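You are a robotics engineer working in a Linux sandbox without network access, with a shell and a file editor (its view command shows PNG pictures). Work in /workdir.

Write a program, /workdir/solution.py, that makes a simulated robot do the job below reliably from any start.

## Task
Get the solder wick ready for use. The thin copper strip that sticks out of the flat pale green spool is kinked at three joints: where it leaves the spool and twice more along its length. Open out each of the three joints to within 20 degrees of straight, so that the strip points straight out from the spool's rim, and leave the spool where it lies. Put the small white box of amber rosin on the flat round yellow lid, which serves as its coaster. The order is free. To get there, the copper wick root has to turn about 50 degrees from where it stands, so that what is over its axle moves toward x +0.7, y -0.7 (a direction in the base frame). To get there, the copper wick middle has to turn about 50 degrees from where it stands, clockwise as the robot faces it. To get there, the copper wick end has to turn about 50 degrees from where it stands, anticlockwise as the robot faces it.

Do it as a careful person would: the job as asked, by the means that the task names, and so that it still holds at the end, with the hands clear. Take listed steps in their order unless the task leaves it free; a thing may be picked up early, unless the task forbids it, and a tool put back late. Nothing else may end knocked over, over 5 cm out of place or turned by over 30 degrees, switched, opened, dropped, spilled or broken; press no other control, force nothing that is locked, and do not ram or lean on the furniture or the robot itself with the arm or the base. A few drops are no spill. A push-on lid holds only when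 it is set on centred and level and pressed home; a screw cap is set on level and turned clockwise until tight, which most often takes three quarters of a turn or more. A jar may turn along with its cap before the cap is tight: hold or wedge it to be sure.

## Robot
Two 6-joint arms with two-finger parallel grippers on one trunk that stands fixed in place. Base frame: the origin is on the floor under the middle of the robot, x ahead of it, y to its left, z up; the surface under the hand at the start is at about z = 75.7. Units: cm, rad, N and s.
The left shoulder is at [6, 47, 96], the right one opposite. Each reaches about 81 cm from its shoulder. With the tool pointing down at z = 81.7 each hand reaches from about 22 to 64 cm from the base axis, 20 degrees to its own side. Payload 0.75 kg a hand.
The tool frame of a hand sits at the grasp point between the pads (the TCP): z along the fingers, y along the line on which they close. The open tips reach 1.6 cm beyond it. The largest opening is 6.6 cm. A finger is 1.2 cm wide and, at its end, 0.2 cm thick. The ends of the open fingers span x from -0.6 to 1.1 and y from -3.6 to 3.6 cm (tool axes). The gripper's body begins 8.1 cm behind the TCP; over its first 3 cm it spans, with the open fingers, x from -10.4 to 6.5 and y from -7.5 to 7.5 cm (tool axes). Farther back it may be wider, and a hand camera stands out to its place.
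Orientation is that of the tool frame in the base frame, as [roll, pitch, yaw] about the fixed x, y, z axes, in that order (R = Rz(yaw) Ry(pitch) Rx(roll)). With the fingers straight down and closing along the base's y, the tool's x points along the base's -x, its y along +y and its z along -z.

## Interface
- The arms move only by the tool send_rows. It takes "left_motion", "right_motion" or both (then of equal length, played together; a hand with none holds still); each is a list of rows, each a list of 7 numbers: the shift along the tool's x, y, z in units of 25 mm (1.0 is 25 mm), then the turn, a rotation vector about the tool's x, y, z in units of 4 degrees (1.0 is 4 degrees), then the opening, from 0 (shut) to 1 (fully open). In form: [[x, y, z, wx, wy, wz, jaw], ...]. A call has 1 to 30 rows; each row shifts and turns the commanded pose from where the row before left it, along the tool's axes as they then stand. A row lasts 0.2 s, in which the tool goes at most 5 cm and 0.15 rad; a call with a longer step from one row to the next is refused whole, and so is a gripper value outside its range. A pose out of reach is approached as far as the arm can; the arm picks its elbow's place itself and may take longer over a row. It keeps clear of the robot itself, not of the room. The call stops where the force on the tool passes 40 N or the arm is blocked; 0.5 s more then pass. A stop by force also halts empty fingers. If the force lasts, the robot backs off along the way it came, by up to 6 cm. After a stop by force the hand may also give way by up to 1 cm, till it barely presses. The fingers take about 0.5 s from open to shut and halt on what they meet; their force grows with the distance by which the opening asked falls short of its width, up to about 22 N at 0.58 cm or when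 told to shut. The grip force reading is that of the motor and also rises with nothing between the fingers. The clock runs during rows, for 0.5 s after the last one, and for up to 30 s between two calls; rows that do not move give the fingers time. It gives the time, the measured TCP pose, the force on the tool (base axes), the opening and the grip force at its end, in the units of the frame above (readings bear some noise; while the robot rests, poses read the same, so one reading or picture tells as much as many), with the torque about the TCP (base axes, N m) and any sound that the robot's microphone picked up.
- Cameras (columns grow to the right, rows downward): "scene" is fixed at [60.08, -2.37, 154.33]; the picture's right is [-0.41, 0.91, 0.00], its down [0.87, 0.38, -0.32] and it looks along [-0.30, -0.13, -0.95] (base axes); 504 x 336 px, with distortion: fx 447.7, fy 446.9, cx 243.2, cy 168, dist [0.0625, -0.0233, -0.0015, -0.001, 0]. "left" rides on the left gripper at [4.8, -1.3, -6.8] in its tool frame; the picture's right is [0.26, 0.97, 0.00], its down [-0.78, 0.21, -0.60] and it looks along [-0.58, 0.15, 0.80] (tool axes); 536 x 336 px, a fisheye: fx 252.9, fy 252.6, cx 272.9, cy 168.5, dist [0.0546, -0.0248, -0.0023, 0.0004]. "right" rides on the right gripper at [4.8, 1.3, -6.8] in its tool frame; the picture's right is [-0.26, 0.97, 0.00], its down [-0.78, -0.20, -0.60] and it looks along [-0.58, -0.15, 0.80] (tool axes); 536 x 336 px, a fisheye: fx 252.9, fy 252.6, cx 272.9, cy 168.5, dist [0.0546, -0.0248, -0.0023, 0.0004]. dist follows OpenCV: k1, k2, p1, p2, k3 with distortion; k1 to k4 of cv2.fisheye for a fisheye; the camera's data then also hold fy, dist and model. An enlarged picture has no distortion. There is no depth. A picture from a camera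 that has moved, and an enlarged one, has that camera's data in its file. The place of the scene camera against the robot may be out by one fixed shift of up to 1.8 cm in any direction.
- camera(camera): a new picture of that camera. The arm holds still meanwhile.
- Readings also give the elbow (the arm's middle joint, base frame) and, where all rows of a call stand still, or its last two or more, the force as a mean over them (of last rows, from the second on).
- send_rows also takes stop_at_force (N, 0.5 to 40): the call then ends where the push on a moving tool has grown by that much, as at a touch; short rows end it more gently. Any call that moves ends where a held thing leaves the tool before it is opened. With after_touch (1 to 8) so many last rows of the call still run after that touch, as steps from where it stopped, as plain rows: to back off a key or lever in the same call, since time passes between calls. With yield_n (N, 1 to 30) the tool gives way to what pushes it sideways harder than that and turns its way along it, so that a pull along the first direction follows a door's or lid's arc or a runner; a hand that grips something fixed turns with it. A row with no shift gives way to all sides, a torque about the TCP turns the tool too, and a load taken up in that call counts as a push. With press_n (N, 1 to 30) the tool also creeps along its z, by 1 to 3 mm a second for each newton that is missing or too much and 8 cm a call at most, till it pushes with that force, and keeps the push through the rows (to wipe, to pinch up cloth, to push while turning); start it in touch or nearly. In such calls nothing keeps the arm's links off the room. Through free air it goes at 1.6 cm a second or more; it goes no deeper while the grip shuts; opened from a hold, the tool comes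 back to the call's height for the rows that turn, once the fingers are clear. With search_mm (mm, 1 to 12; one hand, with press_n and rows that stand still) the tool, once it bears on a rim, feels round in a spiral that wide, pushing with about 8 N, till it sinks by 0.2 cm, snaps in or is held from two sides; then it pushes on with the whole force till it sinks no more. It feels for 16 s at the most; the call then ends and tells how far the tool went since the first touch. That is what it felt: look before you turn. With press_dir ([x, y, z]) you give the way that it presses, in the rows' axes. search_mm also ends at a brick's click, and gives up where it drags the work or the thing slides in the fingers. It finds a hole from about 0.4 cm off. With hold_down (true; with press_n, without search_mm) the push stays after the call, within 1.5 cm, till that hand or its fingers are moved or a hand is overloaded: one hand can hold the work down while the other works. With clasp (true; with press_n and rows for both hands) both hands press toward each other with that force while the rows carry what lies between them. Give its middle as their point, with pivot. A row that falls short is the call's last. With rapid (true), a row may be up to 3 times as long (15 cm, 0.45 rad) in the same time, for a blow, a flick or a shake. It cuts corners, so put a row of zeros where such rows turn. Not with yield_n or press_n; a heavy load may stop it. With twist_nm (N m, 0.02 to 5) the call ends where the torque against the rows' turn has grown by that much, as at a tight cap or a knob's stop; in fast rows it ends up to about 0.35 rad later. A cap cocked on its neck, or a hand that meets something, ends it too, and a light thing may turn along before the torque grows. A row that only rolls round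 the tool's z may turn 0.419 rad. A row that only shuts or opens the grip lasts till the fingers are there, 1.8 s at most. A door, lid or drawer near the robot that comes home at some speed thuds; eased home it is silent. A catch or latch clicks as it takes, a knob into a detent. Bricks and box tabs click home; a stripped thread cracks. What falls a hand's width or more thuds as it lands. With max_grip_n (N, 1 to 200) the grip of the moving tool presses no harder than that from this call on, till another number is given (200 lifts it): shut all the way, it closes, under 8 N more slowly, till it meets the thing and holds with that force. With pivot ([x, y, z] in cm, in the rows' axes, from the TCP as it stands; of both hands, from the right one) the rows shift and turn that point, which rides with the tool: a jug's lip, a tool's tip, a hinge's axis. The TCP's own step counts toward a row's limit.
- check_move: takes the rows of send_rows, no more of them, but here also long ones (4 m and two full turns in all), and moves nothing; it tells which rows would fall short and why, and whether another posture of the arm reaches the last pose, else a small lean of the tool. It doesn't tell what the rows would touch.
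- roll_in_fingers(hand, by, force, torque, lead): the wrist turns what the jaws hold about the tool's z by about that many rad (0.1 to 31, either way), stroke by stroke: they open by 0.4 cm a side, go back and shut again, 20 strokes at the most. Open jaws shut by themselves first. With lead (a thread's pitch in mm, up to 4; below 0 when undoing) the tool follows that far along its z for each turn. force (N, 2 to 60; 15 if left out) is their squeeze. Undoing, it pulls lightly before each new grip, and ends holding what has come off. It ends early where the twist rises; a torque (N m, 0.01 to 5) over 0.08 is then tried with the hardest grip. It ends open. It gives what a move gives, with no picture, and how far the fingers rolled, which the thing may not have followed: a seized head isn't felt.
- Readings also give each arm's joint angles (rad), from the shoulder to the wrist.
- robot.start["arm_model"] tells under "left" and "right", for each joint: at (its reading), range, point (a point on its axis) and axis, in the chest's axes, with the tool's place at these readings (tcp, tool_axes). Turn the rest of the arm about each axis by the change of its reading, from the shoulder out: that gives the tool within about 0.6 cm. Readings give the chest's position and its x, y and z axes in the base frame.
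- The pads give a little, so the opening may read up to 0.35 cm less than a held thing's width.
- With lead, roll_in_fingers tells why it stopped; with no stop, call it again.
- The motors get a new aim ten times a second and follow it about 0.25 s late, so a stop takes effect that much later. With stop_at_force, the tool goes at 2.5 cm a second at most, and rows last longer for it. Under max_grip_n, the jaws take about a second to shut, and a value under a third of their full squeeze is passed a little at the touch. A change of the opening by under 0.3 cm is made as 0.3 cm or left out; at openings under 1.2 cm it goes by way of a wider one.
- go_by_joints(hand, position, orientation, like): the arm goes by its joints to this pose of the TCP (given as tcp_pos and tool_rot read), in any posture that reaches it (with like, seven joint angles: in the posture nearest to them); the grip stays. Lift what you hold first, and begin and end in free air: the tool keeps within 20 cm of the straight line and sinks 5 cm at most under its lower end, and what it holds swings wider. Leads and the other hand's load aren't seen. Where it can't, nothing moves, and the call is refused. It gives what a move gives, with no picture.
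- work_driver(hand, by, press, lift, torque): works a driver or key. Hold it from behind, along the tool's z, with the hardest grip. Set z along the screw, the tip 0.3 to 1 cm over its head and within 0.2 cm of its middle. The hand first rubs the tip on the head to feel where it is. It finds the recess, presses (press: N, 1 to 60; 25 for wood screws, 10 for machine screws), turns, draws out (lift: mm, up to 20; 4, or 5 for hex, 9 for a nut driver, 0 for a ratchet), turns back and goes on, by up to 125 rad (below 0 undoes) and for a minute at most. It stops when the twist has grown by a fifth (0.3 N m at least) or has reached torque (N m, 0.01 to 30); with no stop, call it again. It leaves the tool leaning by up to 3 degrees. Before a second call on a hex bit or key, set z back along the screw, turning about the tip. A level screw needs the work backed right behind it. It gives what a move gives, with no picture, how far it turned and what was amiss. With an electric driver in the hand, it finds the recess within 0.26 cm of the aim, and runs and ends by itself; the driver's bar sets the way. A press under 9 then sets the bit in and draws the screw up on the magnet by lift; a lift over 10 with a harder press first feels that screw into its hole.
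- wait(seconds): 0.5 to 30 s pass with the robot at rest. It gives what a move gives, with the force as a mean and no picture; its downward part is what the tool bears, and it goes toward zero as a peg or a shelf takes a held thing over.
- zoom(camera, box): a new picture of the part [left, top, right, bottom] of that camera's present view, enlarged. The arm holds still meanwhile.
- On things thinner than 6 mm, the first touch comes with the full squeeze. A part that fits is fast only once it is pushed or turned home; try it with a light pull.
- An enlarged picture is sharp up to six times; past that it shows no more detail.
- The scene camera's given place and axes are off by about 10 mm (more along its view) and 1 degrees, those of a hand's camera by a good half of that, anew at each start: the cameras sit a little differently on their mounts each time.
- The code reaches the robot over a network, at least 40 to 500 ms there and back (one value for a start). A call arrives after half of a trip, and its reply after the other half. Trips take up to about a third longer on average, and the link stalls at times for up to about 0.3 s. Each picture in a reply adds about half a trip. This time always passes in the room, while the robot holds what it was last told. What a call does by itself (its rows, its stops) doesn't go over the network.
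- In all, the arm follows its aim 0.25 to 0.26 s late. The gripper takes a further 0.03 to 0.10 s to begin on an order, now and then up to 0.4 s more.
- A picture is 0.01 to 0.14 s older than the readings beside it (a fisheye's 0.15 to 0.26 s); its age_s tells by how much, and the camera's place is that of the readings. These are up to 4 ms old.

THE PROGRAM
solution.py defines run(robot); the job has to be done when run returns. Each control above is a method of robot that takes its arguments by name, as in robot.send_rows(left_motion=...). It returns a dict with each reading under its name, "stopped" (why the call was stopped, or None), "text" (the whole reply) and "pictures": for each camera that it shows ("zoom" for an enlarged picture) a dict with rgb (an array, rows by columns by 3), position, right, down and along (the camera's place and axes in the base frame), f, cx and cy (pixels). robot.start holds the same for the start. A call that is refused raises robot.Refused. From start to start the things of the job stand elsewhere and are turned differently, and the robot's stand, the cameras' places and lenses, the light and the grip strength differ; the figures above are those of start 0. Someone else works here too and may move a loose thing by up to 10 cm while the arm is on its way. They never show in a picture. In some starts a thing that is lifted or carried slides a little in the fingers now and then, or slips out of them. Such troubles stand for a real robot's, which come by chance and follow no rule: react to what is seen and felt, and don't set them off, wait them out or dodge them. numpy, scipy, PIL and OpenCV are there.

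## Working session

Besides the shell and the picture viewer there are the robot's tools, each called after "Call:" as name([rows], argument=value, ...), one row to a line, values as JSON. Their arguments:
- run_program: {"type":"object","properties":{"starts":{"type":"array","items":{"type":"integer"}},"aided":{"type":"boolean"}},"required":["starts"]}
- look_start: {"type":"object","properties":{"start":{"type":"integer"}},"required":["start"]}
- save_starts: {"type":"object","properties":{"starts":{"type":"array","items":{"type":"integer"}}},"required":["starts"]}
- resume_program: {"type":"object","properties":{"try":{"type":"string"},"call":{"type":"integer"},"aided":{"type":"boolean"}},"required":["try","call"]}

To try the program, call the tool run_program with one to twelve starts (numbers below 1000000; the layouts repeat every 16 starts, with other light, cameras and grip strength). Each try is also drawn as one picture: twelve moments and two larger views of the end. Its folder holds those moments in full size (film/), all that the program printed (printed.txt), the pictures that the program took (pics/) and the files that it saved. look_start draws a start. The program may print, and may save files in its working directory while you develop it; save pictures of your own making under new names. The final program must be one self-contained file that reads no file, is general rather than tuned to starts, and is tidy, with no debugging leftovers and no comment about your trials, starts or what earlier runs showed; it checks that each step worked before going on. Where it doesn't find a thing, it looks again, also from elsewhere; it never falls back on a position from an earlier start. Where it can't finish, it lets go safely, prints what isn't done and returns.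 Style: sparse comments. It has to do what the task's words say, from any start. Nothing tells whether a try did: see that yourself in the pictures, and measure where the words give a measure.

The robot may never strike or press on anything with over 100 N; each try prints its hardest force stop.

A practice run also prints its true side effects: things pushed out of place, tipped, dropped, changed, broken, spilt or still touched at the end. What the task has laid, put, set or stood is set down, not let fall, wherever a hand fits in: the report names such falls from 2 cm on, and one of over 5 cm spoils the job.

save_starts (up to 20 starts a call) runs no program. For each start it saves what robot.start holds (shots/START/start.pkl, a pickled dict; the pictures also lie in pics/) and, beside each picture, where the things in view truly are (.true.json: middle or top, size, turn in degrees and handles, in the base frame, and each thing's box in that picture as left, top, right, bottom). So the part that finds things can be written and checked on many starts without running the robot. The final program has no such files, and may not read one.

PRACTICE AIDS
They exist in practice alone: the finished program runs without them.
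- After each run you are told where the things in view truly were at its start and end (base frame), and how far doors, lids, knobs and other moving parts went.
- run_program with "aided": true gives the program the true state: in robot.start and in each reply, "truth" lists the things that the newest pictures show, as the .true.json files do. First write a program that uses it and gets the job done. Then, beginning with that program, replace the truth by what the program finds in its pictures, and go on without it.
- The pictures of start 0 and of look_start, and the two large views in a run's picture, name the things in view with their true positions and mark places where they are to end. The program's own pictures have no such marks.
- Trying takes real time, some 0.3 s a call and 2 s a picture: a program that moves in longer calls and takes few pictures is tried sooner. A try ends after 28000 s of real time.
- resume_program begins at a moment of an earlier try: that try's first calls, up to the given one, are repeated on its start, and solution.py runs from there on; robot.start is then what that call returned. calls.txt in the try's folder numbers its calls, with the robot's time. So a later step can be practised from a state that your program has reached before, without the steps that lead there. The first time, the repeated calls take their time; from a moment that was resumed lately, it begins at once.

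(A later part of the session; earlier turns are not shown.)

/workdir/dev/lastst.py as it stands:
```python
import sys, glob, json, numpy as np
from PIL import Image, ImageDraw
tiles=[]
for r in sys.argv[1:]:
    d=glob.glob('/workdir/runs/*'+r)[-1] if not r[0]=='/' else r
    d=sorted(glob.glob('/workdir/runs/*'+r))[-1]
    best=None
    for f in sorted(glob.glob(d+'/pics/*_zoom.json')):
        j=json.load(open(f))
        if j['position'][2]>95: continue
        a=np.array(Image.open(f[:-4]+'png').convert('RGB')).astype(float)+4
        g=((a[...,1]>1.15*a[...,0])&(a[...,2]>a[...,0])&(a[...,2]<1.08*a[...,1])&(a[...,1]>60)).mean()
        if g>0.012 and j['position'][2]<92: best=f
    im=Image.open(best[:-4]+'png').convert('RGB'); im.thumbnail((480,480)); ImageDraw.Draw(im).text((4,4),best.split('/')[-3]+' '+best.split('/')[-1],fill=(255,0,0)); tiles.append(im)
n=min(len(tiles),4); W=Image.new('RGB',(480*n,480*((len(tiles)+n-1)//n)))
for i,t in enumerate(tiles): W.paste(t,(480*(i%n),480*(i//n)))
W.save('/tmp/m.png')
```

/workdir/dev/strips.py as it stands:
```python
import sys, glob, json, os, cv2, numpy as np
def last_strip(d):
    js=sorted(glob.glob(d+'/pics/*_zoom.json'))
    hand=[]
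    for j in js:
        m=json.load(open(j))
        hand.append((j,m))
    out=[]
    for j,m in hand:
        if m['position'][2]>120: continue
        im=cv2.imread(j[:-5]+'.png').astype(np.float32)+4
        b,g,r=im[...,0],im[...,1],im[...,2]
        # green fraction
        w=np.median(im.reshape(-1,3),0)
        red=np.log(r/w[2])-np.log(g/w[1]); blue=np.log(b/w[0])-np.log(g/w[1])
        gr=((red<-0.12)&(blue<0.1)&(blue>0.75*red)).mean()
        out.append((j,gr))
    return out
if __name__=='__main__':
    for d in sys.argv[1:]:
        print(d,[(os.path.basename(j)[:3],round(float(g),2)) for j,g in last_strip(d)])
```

View /tmp/m.png

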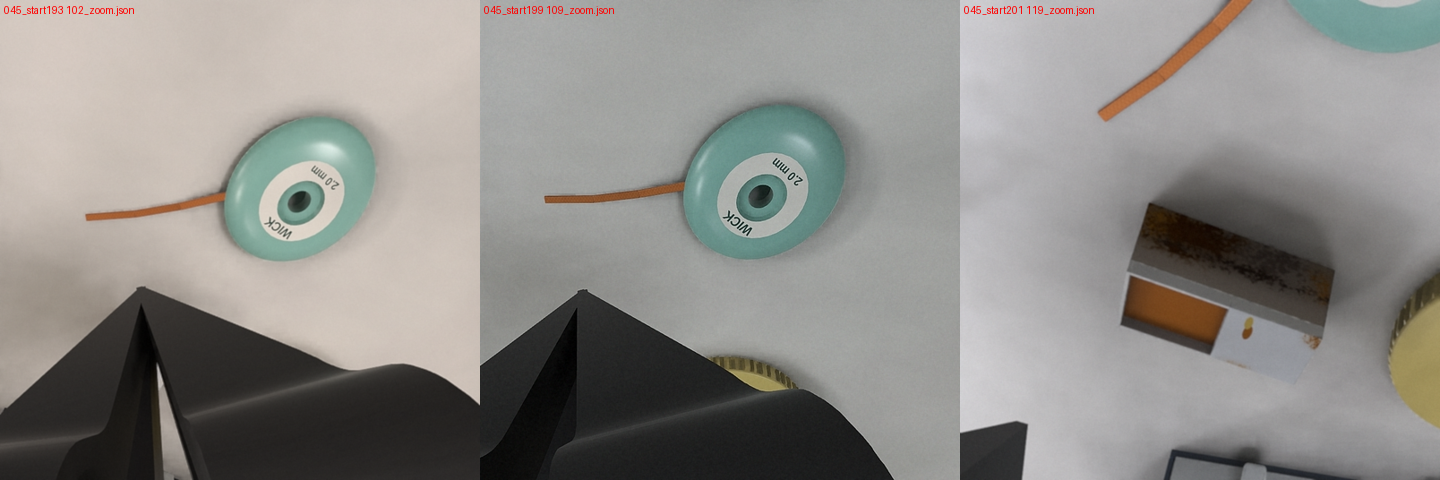

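Call:
run_program(starts=[203,204,205,206,207,208,209,210,211,218])

```text
start 203: the program ran to its end; ended at 197 s after 166 calls; force stops 0; side effects: none; picture: runs/046_start203/film.png
truly, at the start (base frame, cm): copper wick root middle [43.5, -8.3, 75.9], turned to 49.9 degrees (shut -60.0, open 60.0); copper wick middle middle [44.4, -9.2, 76.5], turned to -50.0 degrees (shut -60.0, open 60.0); copper wick end middle [45.3, -10.2, 77.2], turned to 50.0 degrees (shut -60.0, open 60.0); rosin box middle [53.5, -9.7, 76.1], turned -71.0 degrees; flux tub lid middle [54.0, 3.5, 75.4], turned -90.0 degrees; microscope head middle [36.2, -45.0, 104.8], slid to -0.0 (shut -2.0, open 2.0); microscope cord middle [58.3, -36.9, 85.1]; flux paste tub middle [42.6, -32.2, 77.8], turned -82.0 degrees; focus knob middle [46.1, -52.6, 96.5], turned to -0.2 degrees (shut -300.0, open 300.0); dust blower middle [36.8, -39.7, 78.8]; battery cell pack middle [53.0, -34.3, 78.2], turned -90.0 degrees; heat tape roll middle [51.9, -34.5, 77.0], turned -90.0 degrees; solder wick spool middle [42.0, -6.0, 75.4], turned -90.0 degrees; grey chip middle [39.6, -49.2, 76.1], turned -94.0 degrees; green chip middle [40.8, -50.6, 76.1], turned -94.0 degrees; paste jar lid middle [43.5, -53.1, 76.4], turned -90.0 degrees
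truly, at the end (base frame, cm): copper wick root middle [43.4, -8.8, 75.2], turned to -8.6 degrees (shut -60.0, open 60.0); copper wick middle middle [44.5, -9.9, 75.1], turned to 7.5 degrees (shut -60.0, open 60.0); copper wick end middle [45.6, -11.2, 75.0], turned to 1.0 degrees (shut -60.0, open 60.0); rosin box middle [53.9, 3.3, 77.0], turned -26.0 degrees; flux tub lid middle [54.0, 3.6, 75.4], turned -90.0 degrees; microscope head middle [36.2, -45.0, 104.8], slid to -0.0 (shut -2.0, open 2.0); dust blower middle [36.8, -39.7, 78.8]; flux paste tub middle [42.6, -32.2, 77.8], turned -82.0 degrees; solder wick spool middle [41.8, -6.3, 75.4], turned -91.0 degrees
truly, parts that move: copper wick root turns from -60 (shut) to 60 (open) degrees: 49.9 at the start, -9.6 to 51.2 on the way, -8.6 at the end; copper wick middle turns from -60 (shut) to 60 (open) degrees: -50 at the start, -56.1 to 10.2 on the way, 7.5 at the end; copper wick end turns from -60 (shut) to 60 (open) degrees: 50 at the start, 1 to 50 on the way, 1 at the end; microscope head slides from -20 (shut) to 20 (open) mm: -0 at the start, -0 to -0 on the way, -0 at the end; focus knob turns from -300 (shut) to 300 (open) degrees: -0.2 at the start, -0.2 to -0.2 on the way, -0.2 at the end; ports drawer slides from 0 (shut) to 95 (open) mm: 0 at the start, 0 to 0 on the way, 0 at the end; keys drawer slides from 0 (shut) to 95 (open) mm: 0 at the start, 0 to 0 on the way, 0 at the end; motors drawer slides from 0 (shut) to 95 (open) mm: 0 at the start, 0 to 0 on the way, 0 at the end
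The strip is straight and the box stands on the lid.

start 204: the program ran to its end; ended at 192 s after 148 calls; force stops 0; side effects: none; picture: runs/046_start204/film.png
truly, at the start (base frame, cm): copper wick middle middle [44.4, -14.2, 76.5], turned to -50.0 degrees (shut -60.0, open 60.0); rosin box middle [42.5, -17.6, 76.1], turned -67.0 degrees; flux tub lid middle [51.1, -5.0, 75.4], turned -90.0 degrees; microscope head middle [36.2, -50.0, 104.8], slid to -0.0 (shut -2.0, open 2.0); dust blower middle [36.8, -44.6, 78.8]; microscope cord middle [58.3, -41.9, 85.1]; flux paste tub middle [34.6, -36.1, 77.8], turned -6.0 degrees; battery cell pack middle [53.0, -39.3, 78.2], turned -90.0 degrees; heat tape roll middle [51.9, -39.5, 77.0], turned -90.0 degrees; solder wick spool middle [42.0, -11.0, 75.4], turned -90.0 degrees; grey chip middle [39.6, -54.2, 76.1], turned -94.0 degrees; green chip middle [40.8, -55.6, 76.1], turned -94.0 degrees; solder paste jar middle [36.6, -58.0, 77.5], turned 10.0 degrees; paste jar lid middle [43.5, -58.1, 76.4], turned -90.0 degrees; speakers drawer middle [65.4, 1.3, 86.1], slid to 0.0 (shut 0.0, open 9.5); glue tube middle [47.2, -61.5, 77.2], turned 174.0 degrees
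truly, at the end (base frame, cm): rosin box middle [51.2, -5.1, 77.0], turned -10.0 degrees; flux tub lid middle [51.3, -4.9, 75.4], turned -90.0 degrees; flux paste tub middle [34.6, -36.1, 77.8], turned -6.0 degrees; solder wick spool middle [42.0, -10.7, 75.4], turned -89.0 degrees; microscope head middle [36.2, -50.0, 104.8], slid to -0.0 (shut -2.0, open 2.0); dust blower middle [36.8, -44.6, 78.8]; ring light switch middle [43.0, -46.1, 102.3], turned to 44.0 degrees (shut 0.0, open 44.0)
truly, parts that move: copper wick middle turns from -60 (shut) to 60 (open) degrees: -50 at the start, -51.2 to 10.1 on the way, 6.3 at the end; microscope head slides from -20 (shut) to 20 (open) mm: -0 at the start, -0 to -0 on the way, -0 at the end; speakers drawer slides from 0 (shut) to 95 (open) mm: 0 at the start, 0 to 0 on the way, 0 at the end; cameras drawer slides from 0 (shut) to 95 (open) mm: 0 at the start, 0 to 0 on the way, 0 at the end; motors drawer slides from 0 (shut) to 95 (open) mm: 0 at the start, 0 to 0 on the way, 0 at the end; shields drawer slides from 0 (shut) to 95 (open) mm: 0 at the start, 0 to 0 on the way, 0 at the end; chips drawer slides from 0 (shut) to 95 (open) mm: 0 at the start, 0 to 0 on the way, 0 at the end; ports drawer slides from 0 (shut) to 95 (open) mm: 0 at the start, 0 to 0 on the way, 0 at the end
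The strip is straight and the box stands on the lid.

start 205: the program ran to its end; ended at 364 s after 251 calls; force stops 0; side effects: none; picture: runs/046_start205/film.png
truly, at the start (base frame, cm): rosin box middle [57.0, -14.3, 76.1], turned -171.0 degrees; flux tub lid middle [56.0, 5.0, 75.4], turned -90.0 degrees; ring light switch middle [48.0, -36.1, 102.3], turned to 44.0 degrees (shut 0.0, open 44.0); microscope head middle [41.2, -40.0, 104.8], slid to -0.0 (shut -2.0, open 2.0); zoom knob middle [37.2, -42.3, 99.7], turned to 0.0 degrees (shut 0.0, open 270.0); flux paste tub middle [41.4, -25.8, 77.8], turned 23.0 degrees; dust blower middle [41.8, -34.6, 78.8]; microscope cord middle [63.3, -31.9, 85.1]; battery cell pack middle [58.0, -29.3, 78.2], turned -90.0 degrees; solder wick spool middle [47.0, -1.0, 75.4], turned -90.0 degrees; heat tape roll middle [56.9, -29.5, 77.0], turned -90.0 degrees; grey chip middle [44.6, -44.2, 76.1], turned -94.0 degrees; green chip middle [45.8, -45.6, 76.1], turned -94.0 degrees; solder paste jar middle [41.6, -48.0, 77.5], turned 10.0 degrees; paste jar lid middle [48.5, -48.1, 76.4], turned -90.0 degrees; glue tube middle [52.2, -51.5, 77.2], turned 174.0 degrees
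truly, at the end (base frame, cm): rosin box middle [56.1, 4.6, 77.0], turned -154.0 degrees; flux tub lid middle [56.1, 4.8, 75.4], turned -90.0 degrees; zoom knob middle [37.2, -42.3, 99.7], turned to 0.0 degrees (shut 0.0, open 270.0); flux paste tub middle [41.4, -25.8, 77.8], turned 23.0 degrees; microscope head middle [41.2, -40.0, 104.8], slid to -0.0 (shut -2.0, open 2.0); dust blower middle [41.8, -34.6, 78.8]
truly, parts that move: ring light switch turns from 0 (shut) to 44 (open) degrees: 44 at the start, 44 to 44 on the way, 44 at the end; microscope head slides from -20 (shut) to 20 (open) mm: -0 at the start, -0 to -0 on the way, -0 at the end; zoom knob turns from 0 (shut) to 270 (open) degrees: 0 at the start, 0 to 0 on the way, 0 at the end; copper wick root turns from -60 (shut) to 60 (open) degrees: 49.9 at the start, -8.7 to 49.9 on the way, -7.2 at the end; copper wick middle turns from -60 (shut) to 60 (open) degrees: -50 at the start, -50.9 to 7.7 on the way, 4.7 at the end; copper wick end turns from -60 (shut) to 60 (open) degrees: 50 at the start, 6.3 to 50 on the way, 6.3 at the end; ports drawer slides from 0 (shut) to 95 (open) mm: 0 at the start, 0 to 0 on the way, 0 at the end; keys drawer slides from 0 (shut) to 95 (open) mm: 0 at the start, 0 to 0 on the way, 0 at the end
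The strip is straight and the box stands on the lid.

start 206: the program ran to its end; ended at 223 s after 157 calls; force stops 0; side effects: none; picture: runs/046_start206/film.png
truly, at the start (base frame, cm): copper wick end middle [45.3, -0.2, 77.2], turned to 50.0 degrees (shut -60.0, open 60.0); rosin box middle [48.2, 4.0, 76.1], turned 21.0 degrees; flux tub lid middle [57.8, 10.0, 75.4], turned -90.0 degrees; ring light switch middle [42.9, -31.2, 102.3], turned to 44.0 degrees (shut 0.0, open 44.0); microscope head middle [36.2, -35.0, 104.8], slid to -0.0 (shut -2.0, open 2.0); zoom knob middle [32.2, -37.3, 99.7], turned to 0.0 degrees (shut 0.0, open 270.0); solder wick spool middle [42.0, 4.0, 75.4], turned -90.0 degrees; flux paste tub middle [42.1, -22.3, 77.8], turned -83.0 degrees; dust blower middle [36.8, -29.7, 78.8]; battery cell pack middle [53.0, -24.3, 78.2], turned -90.0 degrees; microscope cord middle [58.3, -26.9, 85.1]; heat tape roll middle [51.9, -24.5, 77.0], turned -90.0 degrees; cameras drawer middle [72.1, 23.0, 86.1], slid to 0.0 (shut 0.0, open 9.5); speakers drawer middle [72.1, 16.3, 86.1], slid to 0.0 (shut 0.0, open 9.5); grey chip middle [39.6, -39.2, 76.1], turned -94.0 degrees; chips drawer middle [72.1, 23.0, 81.4], slid to 0.0 (shut 0.0, open 9.5)
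truly, at the end (base frame, cm): copper wick end middle [45.8, -0.5, 75.0], turned to 0.5 degrees (shut -60.0, open 60.0); rosin box middle [57.6, 9.7, 77.0], turned -4.0 degrees; flux tub lid middle [58.0, 9.8, 75.4], turned -90.0 degrees; zoom knob middle [32.2, -37.3, 99.7], turned to 0.0 degrees (shut 0.0, open 270.0); microscope head middle [36.2, -35.0, 104.8], slid to -0.0 (shut -2.0, open 2.0); dust blower middle [36.8, -29.7, 78.8]; flux paste tub middle [42.1, -22.3, 77.8], turned -83.0 degrees; solder wick spool middle [41.7, 4.2, 75.4], turned -88.0 degrees; solder paste jar middle [36.6, -43.0, 77.5], turned 10.0 degrees; grey chip middle [39.6, -39.2, 76.1], turned -94.0 degrees; soldering iron middle [27.1, -49.5, 76.4], turned 180.0 degrees; green chip middle [40.8, -40.6, 76.1], turned -94.0 degrees
truly, parts that move: copper wick end turns from -60 (shut) to 60 (open) degrees: 50 at the start, 0.5 to 50 on the way, 0.5 at the end; ring light switch turns from 0 (shut) to 44 (open) degrees: 44 at the start, 44 to 44 on the way, 44 at the end; microscope head slides from -20 (shut) to 20 (open) mm: -0 at the start, -0 to -0 on the way, -0 at the end; zoom knob turns from 0 (shut) to 270 (open) degrees: 0 at the start, 0 to 0 on the way, 0 at the end; cameras drawer slides from 0 (shut) to 95 (open) mm: 0 at the start, 0 to 0 on the way, 0 at the end; speakers drawer slides from 0 (shut) to 95 (open) mm: 0 at the start, 0 to 0 on the way, 0 at the end; chips drawer slides from 0 (shut) to 95 (open) mm: 0 at the start, 0 to 0 on the way, 0 at the end; copper wick root turns from -60 (shut) to 60 (open) degrees: 49.9 at the start, -10 to 49.9 on the way, -9 at the end
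The strip is straight and the box stands on the lid.

start 207: the program ran to its end; ended at 272 s after 218 calls; force stops 0; side effects: none; picture: runs/046_start207/film.png
truly, at the start (base frame, cm): copper wick root middle [43.5, 6.7, 75.9], turned to 49.9 degrees (shut -60.0, open 60.0); copper wick middle middle [44.4, 5.8, 76.5], turned to -50.0 degrees (shut -60.0, open 60.0); copper wick end middle [45.3, 4.8, 77.2], turned to 50.0 degrees (shut -60.0, open 60.0); rosin box middle [52.6, 7.8, 76.1], turned -156.0 degrees; flux tub lid middle [49.7, 15.0, 75.4], turned -90.0 degrees; cameras drawer middle [64.0, 28.0, 86.1], slid to 0.0 (shut 0.0, open 9.5); ring light switch middle [42.9, -26.2, 102.3], turned to 44.0 degrees (shut 0.0, open 44.0); speakers drawer middle [64.0, 21.3, 86.1], slid to 0.0 (shut 0.0, open 9.5); microscope head middle [36.2, -30.0, 104.8], slid to -0.0 (shut -2.0, open 2.0); chips drawer middle [64.0, 28.0, 81.4], slid to 0.0 (shut 0.0, open 9.5); zoom knob middle [32.2, -32.3, 99.7], turned to 0.0 degrees (shut 0.0, open 270.0); shields drawer middle [64.0, 21.3, 81.4], slid to 0.0 (shut 0.0, open 9.5); flux paste tub middle [37.8, -15.3, 77.8], turned -9.0 degrees; motors drawer middle [64.0, 14.6, 86.1], slid to 0.0 (shut 0.0, open 9.5); picks drawer middle [64.0, 28.0, 76.7], slid to 0.0 (shut 0.0, open 9.5); ring light thumbscrew middle [33.8, -34.3, 97.1], turned to -0.0 degrees (shut 0.0, open 360.0)
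truly, at the end (base frame, cm): copper wick root middle [43.1, 6.8, 75.2], turned to -8.5 degrees (shut -60.0, open 60.0); copper wick middle middle [44.2, 5.7, 75.1], turned to 7.4 degrees (shut -60.0, open 60.0); copper wick end middle [45.2, 4.3, 75.0], turned to 1.0 degrees (shut -60.0, open 60.0); rosin box middle [49.8, 15.4, 77.0], turned 175.0 degrees; flux tub lid middle [50.0, 15.1, 75.4], turned -91.0 degrees; ring light thumbscrew middle [33.8, -34.3, 97.1], turned to -0.0 degrees (shut 0.0, open 360.0); microscope head middle [36.2, -30.0, 104.8], slid to -0.0 (shut -2.0, open 2.0); dust blower middle [36.8, -24.7, 78.8]; flux paste tub middle [37.8, -15.3, 77.8], turned -9.0 degrees; soldering iron middle [27.1, -44.5, 76.4], turned 180.0 degrees; solder paste jar middle [36.6, -38.0, 77.5], turned 10.0 degrees; solder wick spool middle [41.5, 9.3, 75.4], turned -91.0 degrees; grey chip middle [39.6, -34.2, 76.1], turned -94.0 degrees; green chip middle [40.8, -35.6, 76.1], turned -94.0 degrees; phone main board middle [34.4, -48.8, 77.3], turned -64.0 degrees; paste jar lid middle [43.5, -38.1, 76.4], turned -90.0 degrees
truly, parts that move: copper wick root turns from -60 (shut) to 60 (open) degrees: 49.9 at the start, -9.8 to 49.9 on the way, -8.5 at the end; copper wick middle turns from -60 (shut) to 60 (open) degrees: -50 at the start, -53.5 to 11.9 on the way, 7.4 at the end; copper wick end turns from -60 (shut) to 60 (open) degrees: 50 at the start, 1 to 50 on the way, 1 at the end; cameras drawer slides from 0 (shut) to 95 (open) mm: 0 at the start, 0 to 0 on the way, 0 at the end; ring light switch turns from 0 (shut) to 44 (open) degrees: 44 at the start, 44 to 44 on the way, 44 at the end; speakers drawer slides from 0 (shut) to 95 (open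) mm: 0 at the start, 0 to 0 on the way, 0 at the end; microscope head slides from -20 (shut) to 20 (open) mm: -0 at the start, -0 to -0 on the way, -0 at the end; chips drawer slides from 0 (shut) to 95 (open) mm: 0 at the start, 0 to 0 on the way, 0 at the end
The strip is straight and the box stands on the lid.

start 208: the program ran to its end; ended at 231 s after 185 calls; force stops 0; side effects: none; picture: runs/046_start208/film.png
truly, at the start (base frame, cm): copper wick middle middle [44.4, -14.2, 76.5], turned to -50.0 degrees (shut -60.0, open 60.0); rosin box middle [59.2, -17.9, 76.1], turned 27.0 degrees; flux tub lid middle [54.0, -0.6, 75.4], turned -90.0 degrees; ring light switch middle [43.0, -46.1, 102.3], turned to 44.0 degrees (shut 0.0, open 44.0); microscope head middle [36.2, -50.0, 104.8], slid to -0.0 (shut -2.0, open 2.0); zoom knob middle [32.2, -52.3, 99.7], turned to 0.0 degrees (shut 0.0, open 270.0); flux paste tub middle [42.0, -37.5, 77.8], turned 105.0 degrees; dust blower middle [36.8, -44.6, 78.8]; solder wick spool middle [42.0, -11.0, 75.4], turned -90.0 degrees; microscope cord middle [58.3, -41.9, 85.1]; battery cell pack middle [53.0, -39.3, 78.2], turned -90.0 degrees; heat tape roll middle [51.9, -39.5, 77.0], turned -90.0 degrees; grey chip middle [39.6, -54.2, 76.1], turned -94.0 degrees; green chip middle [40.8, -55.6, 76.1], turned -94.0 degrees; solder paste jar middle [36.6, -58.0, 77.5], turned 10.0 degrees; paste jar lid middle [43.5, -58.1, 76.4], turned -90.0 degrees
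truly, at the end (base frame, cm): rosin box middle [53.5, -0.5, 77.0], turned 21.0 degrees; flux tub lid middle [53.9, -0.6, 75.4], turned -89.0 degrees; solder wick spool middle [41.5, -11.7, 75.4], turned -88.0 degrees; microscope head middle [36.2, -50.0, 104.8], slid to -0.0 (shut -2.0, open 2.0); dust blower middle [36.8, -44.6, 78.8]; flux paste tub middle [42.0, -37.5, 77.8], turned 105.0 degrees; ring light switch middle [43.0, -46.1, 102.3], turned to 44.0 degrees (shut 0.0, open 44.0)
truly, parts that move: copper wick middle turns from -60 (shut) to 60 (open) degrees: -50 at the start, -53.3 to 10.3 on the way, 7.9 at the end; ring light switch turns from 0 (shut) to 44 (open) degrees: 44 at the start, 44 to 44 on the way, 44 at the end; microscope head slides from -20 (shut) to 20 (open) mm: -0 at the start, -0 to -0 on the way, -0 at the end; zoom knob turns from 0 (shut) to 270 (open) degrees: 0 at the start, 0 to 0 on the way, 0 at the end; copper wick root turns from -60 (shut) to 60 (open) degrees: 49.9 at the start, -10 to 49.9 on the way, -8.8 at the end; copper wick end turns from -60 (shut) to 60 (open) degrees: 50 at the start, 0.8 to 50 on the way, 0.8 at the end; ports drawer slides from 0 (shut) to 95 (open) mm: 0 at the start, 0 to 0 on the way, 0 at the end; motors drawer slides from 0 (shut) to 95 (open) mm: 0 at the start, 0 to 0 on the way, 0 at the end
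The strip is straight and the box stands on the lid.

start 209: the program ran to its end; ended at 227 s after 190 calls; force stops 0; side effects: none; picture: runs/046_start209/film.png
truly, at the start (base frame, cm): rosin box middle [55.8, -6.5, 76.1], turned 11.0 degrees; flux tub lid middle [55.5, 0.0, 75.4], turned -90.0 degrees; flux paste tub middle [45.8, -32.8, 77.8], turned -25.0 degrees; microscope head middle [41.2, -45.0, 104.8], slid to -0.0 (shut -2.0, open 2.0); dust blower middle [41.8, -39.6, 78.8]; ring light thumbscrew middle [38.8, -49.3, 97.1], turned to -0.0 degrees (shut 0.0, open 360.0); solder wick spool middle [47.0, -6.0, 75.4], turned -90.0 degrees; battery cell pack middle [58.0, -34.3, 78.2], turned -90.0 degrees; heat tape roll middle [56.9, -34.5, 77.0], turned -90.0 degrees; microscope cord middle [63.3, -36.9, 85.1]; grey chip middle [44.6, -49.2, 76.1], turned -94.0 degrees; ports drawer middle [69.8, -7.1, 86.1], slid to 0.0 (shut 0.0, open 9.5); green chip middle [45.8, -50.6, 76.1], turned -94.0 degrees; solder paste jar middle [41.6, -53.0, 77.5], turned 10.0 degrees; keys drawer middle [69.8, -7.1, 81.4], slid to 0.0 (shut 0.0, open 9.5); speakers drawer middle [69.8, 6.3, 86.1], slid to 0.0 (shut 0.0, open 9.5)
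truly, at the end (base frame, cm): rosin box middle [55.7, 0.2, 77.0], turned 39.0 degrees; flux tub lid middle [55.6, 0.0, 75.4], turned -90.0 degrees; zoom knob middle [37.2, -47.3, 99.7], turned to 0.0 degrees (shut 0.0, open 270.0); microscope head middle [41.2, -45.0, 104.8], slid to -0.0 (shut -2.0, open 2.0); ring light thumbscrew middle [38.8, -49.3, 97.1], turned to -0.0 degrees (shut 0.0, open 360.0); dust blower middle [41.8, -39.6, 78.8]; flux paste tub middle [45.8, -32.8, 77.8], turned -25.0 degrees; ring light switch middle [48.0, -41.1, 102.3], turned to 44.0 degrees (shut 0.0, open 44.0); solder wick spool middle [47.1, -6.2, 75.4], turned -91.0 degrees
truly, parts that move: microscope head slides from -20 (shut) to 20 (open) mm: -0 at the start, -0 to -0 on the way, -0 at the end; ring light thumbscrew turns from 0 (shut) to 360 (open) degrees: -0 at the start, -0 to -0 on the way, -0 at the end; ports drawer slides from 0 (shut) to 95 (open) mm: 0 at the start, 0 to 0 on the way, 0 at the end; keys drawer slides from 0 (shut) to 95 (open) mm: 0 at the start, 0 to 0 on the way, 0 at the end; speakers drawer slides from 0 (shut) to 95 (open) mm: 0 at the start, 0 to 0 on the way, 0 at the end; cameras drawer slides from 0 (shut) to 95 (open) mm: 0 at the start, 0 to 0 on the way, 0 at the end; motors drawer slides from 0 (shut) to 95 (open) mm: 0 at the start, 0 to 0 on the way, 0 at the end; shields drawer slides from 0 (shut) to 95 (open) mm: 0 at the start, 0 to 0 on the way, 0 at the end
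The strip is straight and the box stands on the lid.

start 210: the program ran to its end; ended at 242 s after 187 calls; force stops 0; side effects: none; picture: runs/046_start210/film.png
truly, at the start (base frame, cm): rosin box middle [60.0, 5.8, 76.1], turned -143.0 degrees; flux tub lid middle [59.0, 14.4, 75.4], turned -90.0 degrees; flux paste tub middle [44.6, -20.2, 77.8], turned -153.0 degrees; dust blower middle [41.8, -29.7, 78.8]; solder wick spool middle [47.0, 4.0, 75.4], turned -90.0 degrees; microscope head middle [41.2, -35.0, 104.8], slid to -0.0 (shut -2.0, open 2.0); heat tape roll middle [56.9, -24.5, 77.0], turned -90.0 degrees; battery cell pack middle [58.0, -24.4, 78.2], turned -90.0 degrees; microscope cord middle [63.3, -26.9, 85.1]; grey chip middle [44.6, -39.2, 76.1], turned -94.0 degrees; green chip middle [45.8, -40.6, 76.1], turned -94.0 degrees; solder paste jar middle [41.6, -43.0, 77.5], turned 10.0 degrees; paste jar lid middle [48.5, -43.1, 76.4], turned -90.0 degrees; speakers drawer middle [73.3, 20.7, 86.1], slid to 0.0 (shut 0.0, open 9.5); cameras drawer middle [73.3, 27.4, 86.1], slid to 0.0 (shut 0.0, open 9.5); motors drawer middle [73.3, 14.0, 86.1], slid to 0.0 (shut 0.0, open 9.5)
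truly, at the end (base frame, cm): rosin box middle [59.4, 14.2, 77.0], turned -141.0 degrees; flux tub lid middle [59.1, 14.3, 75.4], turned -90.0 degrees; zoom knob middle [37.2, -37.3, 99.7], turned to 0.0 degrees (shut 0.0, open 270.0); microscope head middle [41.2, -35.0, 104.8], slid to -0.0 (shut -2.0, open 2.0); dust blower middle [41.8, -29.7, 78.8]; flux paste tub middle [44.6, -20.2, 77.8], turned -153.0 degrees; solder wick spool middle [46.4, 4.6, 75.4], turned -86.0 degrees; soldering iron middle [32.1, -49.5, 76.4], turned 180.0 degrees; solder paste jar middle [41.6, -43.0, 77.5], turned 10.0 degrees; grey chip middle [44.6, -39.2, 76.1], turned -94.0 degrees
truly, parts that move: microscope head slides from -20 (shut) to 20 (open) mm: -0 at the start, -0 to -0 on the way, -0 at the end; speakers drawer slides from 0 (shut) to 95 (open) mm: 0 at the start, 0 to 0 on the way, 0 at the end; cameras drawer slides from 0 (shut) to 95 (open) mm: 0 at the start, 0 to 0 on the way, 0 at the end; motors drawer slides from 0 (shut) to 95 (open) mm: 0 at the start, 0 to 0 on the way, 0 at the end; ports drawer slides from 0 (shut) to 95 (open) mm: 0 at the start, 0 to 0 on the way, 0 at the end; shields drawer slides from 0 (shut) to 95 (open) mm: 0 at the start, 0 to 0 on the way, 0 at the end; chips drawer slides from 0 (shut) to 95 (open) mm: 0 at the start, 0 to 0 on the way, 0 at the end; trays drawer slides from 0 (shut) to 95 (open) mm: 0 at the start, 0 to 0 on the way, 0 at the end
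Looking again: the left camera lost the box
The strip is straight and the box stands on the lid.

start 211: the program ran to its end; ended at 215 s after 174 calls; force stops 0; side effects: none; picture: runs/046_start211/film.png
truly, at the start (base frame, cm): rosin box middle [40.9, -5.8, 76.1], turned -147.0 degrees; flux tub lid middle [54.1, 5.0, 75.4], turned -90.0 degrees; flux paste tub middle [45.4, -25.1, 77.8], turned -159.0 degrees; microscope head middle [41.2, -40.0, 104.8], slid to -0.0 (shut -2.0, open 2.0); zoom knob middle [37.2, -42.3, 99.7], turned to 0.0 degrees (shut 0.0, open 270.0); dust blower middle [41.8, -34.7, 78.8]; ring light thumbscrew middle [38.8, -44.3, 97.1], turned to -0.0 degrees (shut 0.0, open 360.0); solder wick spool middle [47.0, -1.0, 75.4], turned -90.0 degrees; battery cell pack middle [58.0, -29.4, 78.2], turned -90.0 degrees; heat tape roll middle [56.9, -29.5, 77.0], turned -90.0 degrees; microscope cord middle [63.3, -31.9, 85.1]; focus knob middle [51.1, -47.6, 96.5], turned to -0.2 degrees (shut -300.0, open 300.0); cameras drawer middle [68.4, 18.0, 86.1], slid to 0.0 (shut 0.0, open 9.5); speakers drawer middle [68.4, 11.3, 86.1], slid to 0.0 (shut 0.0, open 9.5); grey chip middle [44.6, -44.2, 76.1], turned -94.0 degrees; chips drawer middle [68.4, 18.0, 81.4], slid to 0.0 (shut 0.0, open 9.5)
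truly, at the end (base frame, cm): rosin box middle [54.3, 4.8, 77.0], turned -144.0 degrees; flux tub lid middle [54.2, 5.0, 75.4], turned -90.0 degrees; zoom knob middle [37.2, -42.3, 99.7], turned to 0.0 degrees (shut 0.0, open 270.0); microscope head middle [41.2, -40.0, 104.8], slid to -0.0 (shut -2.0, open 2.0); ring light thumbscrew middle [38.8, -44.3, 97.1], turned to -0.0 degrees (shut 0.0, open 360.0); dust blower middle [41.8, -34.7, 78.8]; flux paste tub middle [45.4, -25.1, 77.8], turned -159.0 degrees
truly, parts that move: microscope head slides from -20 (shut) to 20 (open) mm: -0 at the start, -0 to -0 on the way, -0 at the end; zoom knob turns from 0 (shut) to 270 (open) degrees: 0 at the start, 0 to 0 on the way, 0 at the end; ring light thumbscrew turns from 0 (shut) to 360 (open) degrees: -0 at the start, -0 to -0 on the way, -0 at the end; focus knob turns from -300 (shut) to 300 (open) degrees: -0.2 at the start, -0.2 to -0.2 on the way, -0.2 at the end; cameras drawer slides from 0 (shut) to 95 (open) mm: 0 at the start, 0 to 0 on the way, 0 at the end; speakers drawer slides from 0 (shut) to 95 (open) mm: 0 at the start, 0 to 0 on the way, 0 at the end; chips drawer slides from 0 (shut) to 95 (open) mm: 0 at the start, 0 to 0 on the way, 0 at the end; motors drawer slides from 0 (shut) to 95 (open) mm: 0 at the start, 0 to 0 on the way, 0 at the end
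The strip is straight and the box stands on the lid.

start 218: the program ran to its end; ended at 304 s after 245 calls; force stops 0; side effects: none; picture: runs/046_start218/film.png
truly, at the start (base frame, cm): copper wick root middle [48.5, -8.3, 75.9], turned to 49.9 degrees (shut -60.0, open 60.0); copper wick middle middle [49.4, -9.2, 76.5], turned to -50.0 degrees (shut -60.0, open 60.0); copper wick end middle [50.3, -10.2, 77.2], turned to 50.0 degrees (shut -60.0, open 60.0); rosin box middle [49.8, -20.0, 76.1], turned 146.0 degrees; flux tub lid middle [59.0, 3.4, 75.4], turned -90.0 degrees; microscope head middle [41.2, -45.0, 104.9], slid to 0.15 (shut -2.0, open 2.0); solder wick spool middle [47.0, -6.0, 75.4], turned -90.0 degrees; zoom knob middle [37.2, -47.3, 99.9], turned to 0.0 degrees (shut 0.0, open 270.0); flux paste tub middle [42.3, -31.0, 77.8], turned 67.0 degrees; dust blower middle [41.8, -39.7, 78.8]; speakers drawer middle [73.3, 9.7, 86.1], slid to 0.0 (shut 0.0, open 9.5); motors drawer middle [73.3, 3.0, 86.1], slid to 0.0 (shut 0.0, open 9.5); cameras drawer middle [73.3, 16.4, 86.1], slid to 0.0 (shut 0.0, open 9.5); shields drawer middle [73.3, 9.7, 81.4], slid to 0.0 (shut 0.0, open 9.5); trays drawer middle [73.3, 3.0, 81.4], slid to 0.0 (shut 0.0, open 9.5); ports drawer middle [73.3, -3.7, 86.1], slid to 0.0 (shut 0.0, open 9.5)
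truly, at the end (base frame, cm): copper wick root middle [49.3, -8.3, 75.2], turned to -8.8 degrees (shut -60.0, open 60.0); copper wick middle middle [50.5, -9.3, 75.1], turned to 8.0 degrees (shut -60.0, open 60.0); copper wick end middle [51.7, -10.6, 75.0], turned to 0.5 degrees (shut -60.0, open 60.0); rosin box middle [58.8, 3.4, 77.0], turned 143.0 degrees; flux tub lid middle [58.9, 3.4, 75.4], turned -90.0 degrees; zoom knob middle [37.2, -47.3, 99.9], turned to 0.0 degrees (shut 0.0, open 270.0); flux paste tub middle [42.3, -31.0, 77.8], turned 67.0 degrees; microscope head middle [41.2, -45.0, 104.9], slid to 0.15 (shut -2.0, open 2.0); ring light thumbscrew middle [38.8, -49.3, 97.3], turned to 0.0 degrees (shut 0.0, open 360.0); solder wick spool middle [47.5, -6.0, 75.4], turned -86.0 degrees
truly, parts that move: copper wick root turns from -60 (shut) to 60 (open) degrees: 49.9 at the start, -9.8 to 49.9 on the way, -8.8 at the end; copper wick middle turns from -60 (shut) to 60 (open) degrees: -50 at the start, -53.6 to 9.8 on the way, 8 at the end; copper wick end turns from -60 (shut) to 60 (open) degrees: 50 at the start, 0.5 to 50 on the way, 0.5 at the end; microscope head slides from -20 (shut) to 20 (open) mm: 1.5 at the start, 1.5 to 1.5 on the way, 1.5 at the end; zoom knob turns from 0 (shut) to 270 (open) degrees: 0 at the start, 0 to 0 on the way, 0 at the end; speakers drawer slides from 0 (shut) to 95 (open) mm: 0 at the start, 0 to 0 on the way, 0 at the end; motors drawer slides from 0 (shut) to 95 (open) mm: 0 at the start, 0 to 0 on the way, 0 at the end; cameras drawer slides from 0 (shut) to 95 (open) mm: 0 at the start, 0 to 0 on the way, 0 at the end
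The strip is straight and the box stands on the lid.
```

```bash
cd /workdir/dev; sed -i 's/g>0.012/g>0.035/' lastst.py; python3 lastst.py start201 start204 start205 start206 start209 start210 start211 start208
```

```text
(no output)
```

View /tmp/m.png

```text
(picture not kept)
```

```bash
cd /workdir/dev; cat p2.py; grep -n "#" ../solution.py | cut -c1-150; grep -n -E "open\(|pickle|truth|import " ../solution.py; awk 'length>120' ../solution.py | wc -l
```

```text
# ---------------------------------------------------------------- fixtures

CABINET_HEIGHT, HANDLE_LENGTH = 14.5, 1.2
MAT_DEPTH, MAT_HEIGHT, CLUTTER_HEIGHT = 28.6, 1.1, 7.0
# Head, nearer eyepiece and boom of the microscope: rods (end, end, radius) from the mat's near corner.
MICROSCOPE = (((7.1, -19.1, 19), (7.1, -19.1, 33), 5.3), ((-3.7, -15.7, 42), (5.1, -15.7, 34), 2.0),
              ((7.1, -19.1, 28), (32, -19.1, 28), 5.0))


def find_cabinet(chart, things):
    """Footprint of the drawer cabinet behind the lid, and of what is out of sight beside it."""
    x, y = chart.points[..., 0], chart.points[..., 1]
    red, blue, light = tints(chart.colour)
    lid = things["lid"].at
    seen = chart.morph(chart.seen, cv2.MORPH_ERODE, 0.5)
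    zone = seen & (x > lid[0] + LID_RADIUS) & (np.abs(y - lid[1]) < 22)
    zone &= ~chart.morph(is_blue(chart.colour), cv2.MORPH_DILATE, 2.5)
    for thing in things.values():
        zone &= np.hypot(x - thing.at[0], y - thing.at[1]) > 4.3
    slate = zone & (blue > 0.14) & (red < -0.08)
    seams = zone & (light < 0.88 * cv2.morphologyEx(light, cv2.MORPH_CLOSE, chart.disc(0.6)))
    body = chart.morph(chart.morph(slate | seams, cv2.MORPH_CLOSE, 2.2), cv2.MORPH_OPEN, 0.5)
    worth = 5 * slate + (np.abs(y - lid[1]) < 10)
    body = max((mask for _, _, mask in chart.blobs(body, 3, np.inf)), key=lambda m: worth[m].sum(), default=None)
    if body is None or worth[body].sum() < 50:
        return x > max(lid[0] + 2 * LID_RADIUS, x[seen & (np.abs(y - lid[1]) < 1)].max(initial=0) - HANDLE_LENGTH)
    front = np.percentile(x[body], 0.3)
    face = (x > front) & (x < front + 2)
    taken = (body & (x < front + 4)).any(0) | (face & ~seen).any(0)
    return (x > front - HANDLE_LENGTH) & taken


def find_mat(chart, things):
    """The near left corner of the blue mat; where it is not seen, it may begin at the picture's edge."""
    spool = things["spool"].at
    blue = chart.points[chart.morph(is_blue(chart.colour), cv2.MORPH_OPEN, 0.5)]
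    if len(blue) < 60:
        abreast = chart.seen & (np.abs(chart.points[..., 0] - spool[0]) < 8)
        return np.array([spool[0] - MAT_DEPTH / 2, chart.points[abreast, 1].min(), BENCH])
    edge = np.percentile(blue[:, 1], 99.7)
    near, far = np.percentile(blue[blue[:, 1] > edge - 2.5, 0], (0.3, 99.7))
    cut_off = chart.read(~is_bench(chart.colour) | ~chart.seen,
                         np.array([(near - 3, edge - 1, 0), (far + 3, edge - 1, 0)])) > 0.5
    if cut_off[0]:
        near = (near + far - MAT_DEPTH) / 2 if cut_off[1] else far - MAT_DEPTH
    return np.array([near, edge, BENCH])
68:# ---------------------------------------------------------------- pictures
229:    # Glare can pale the rosin to a light pink.
235:# ---------------------------------------------------------------- fixtures
239:# Head, nearer eyepiece and boom of the microscope: rods (end, end, radius) from the mat's near corner.
283:# ---------------------------------------------------------------- things
284:# A thing is measured by laying a model of its edges over the picture. A state of the model is
285:# [x, y, z, yaw, tilt about x, tilt about y]; the tilts take up the error of a hand's readings.
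439:        recess = np.maximum(recess, -0.4 * recess)  # glare can make the rosin lighter than its rim
472:# For each thing: how it is measured, and the middle and radius of what has to be in the picture.
485:# ---------------------------------------------------------------- arms
486:# A pose is [x, y, z, yaw, lean, roll] of the point between the fingertips. With all angles zero
487:# the fingers point down; a lean takes the wrist and the camera back against the yaw's heading.
490:# How far each joint's aim may stray to either side before the joint overcomes its friction.
758:# ---------------------------------------------------------------- plans
760:PEAK, VALLEY, END = 1.25, 3.05, 4.3  # where to press, along the strip from its root
937:# ---------------------------------------------------------------- job
986:    # ------------------------------------------------------------ looking
1009:        # From above, the kinks cannot be told; a strip not known to lie flat is given its full height.
1095:    # ------------------------------------------------------------ strip
1120:            # Tips that came down on a steep slope would squeeze the strip away, and the spool with it.
1133:    # ------------------------------------------------------------ box
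5:import itertools
7:import cv2
8:import numpy as np
9:from scipy.spatial.transform import Rotation
0
```

```bash
cd /workdir/dev; cp ../solution.py final_c.py; python3 strips.py ../runs/046_start210 ../runs/046_start206
```

```text
../runs/046_start210 [('010', 0.01), ('012', 0.01), ('013', 0.03), ('019', 0.05), ('023', 0.05), ('053', 0.05), ('080', 0.05), ('107', 0.05), ('121', 0.0), ('126', 0.0), ('131', 0.0), ('138', 0.0), ('153', 0.08), ('158', 0.07), ('162', 0.07), ('186', 0.0)]
../runs/046_start206 [('010', 0.01), ('012', 0.01), ('013', 0.04), ('019', 0.05), ('024', 0.06), ('052', 0.06), ('079', 0.06), ('106', 0.06), ('119', 0.07), ('124', 0.02), ('128', 0.02), ('154', 0.0)]
```

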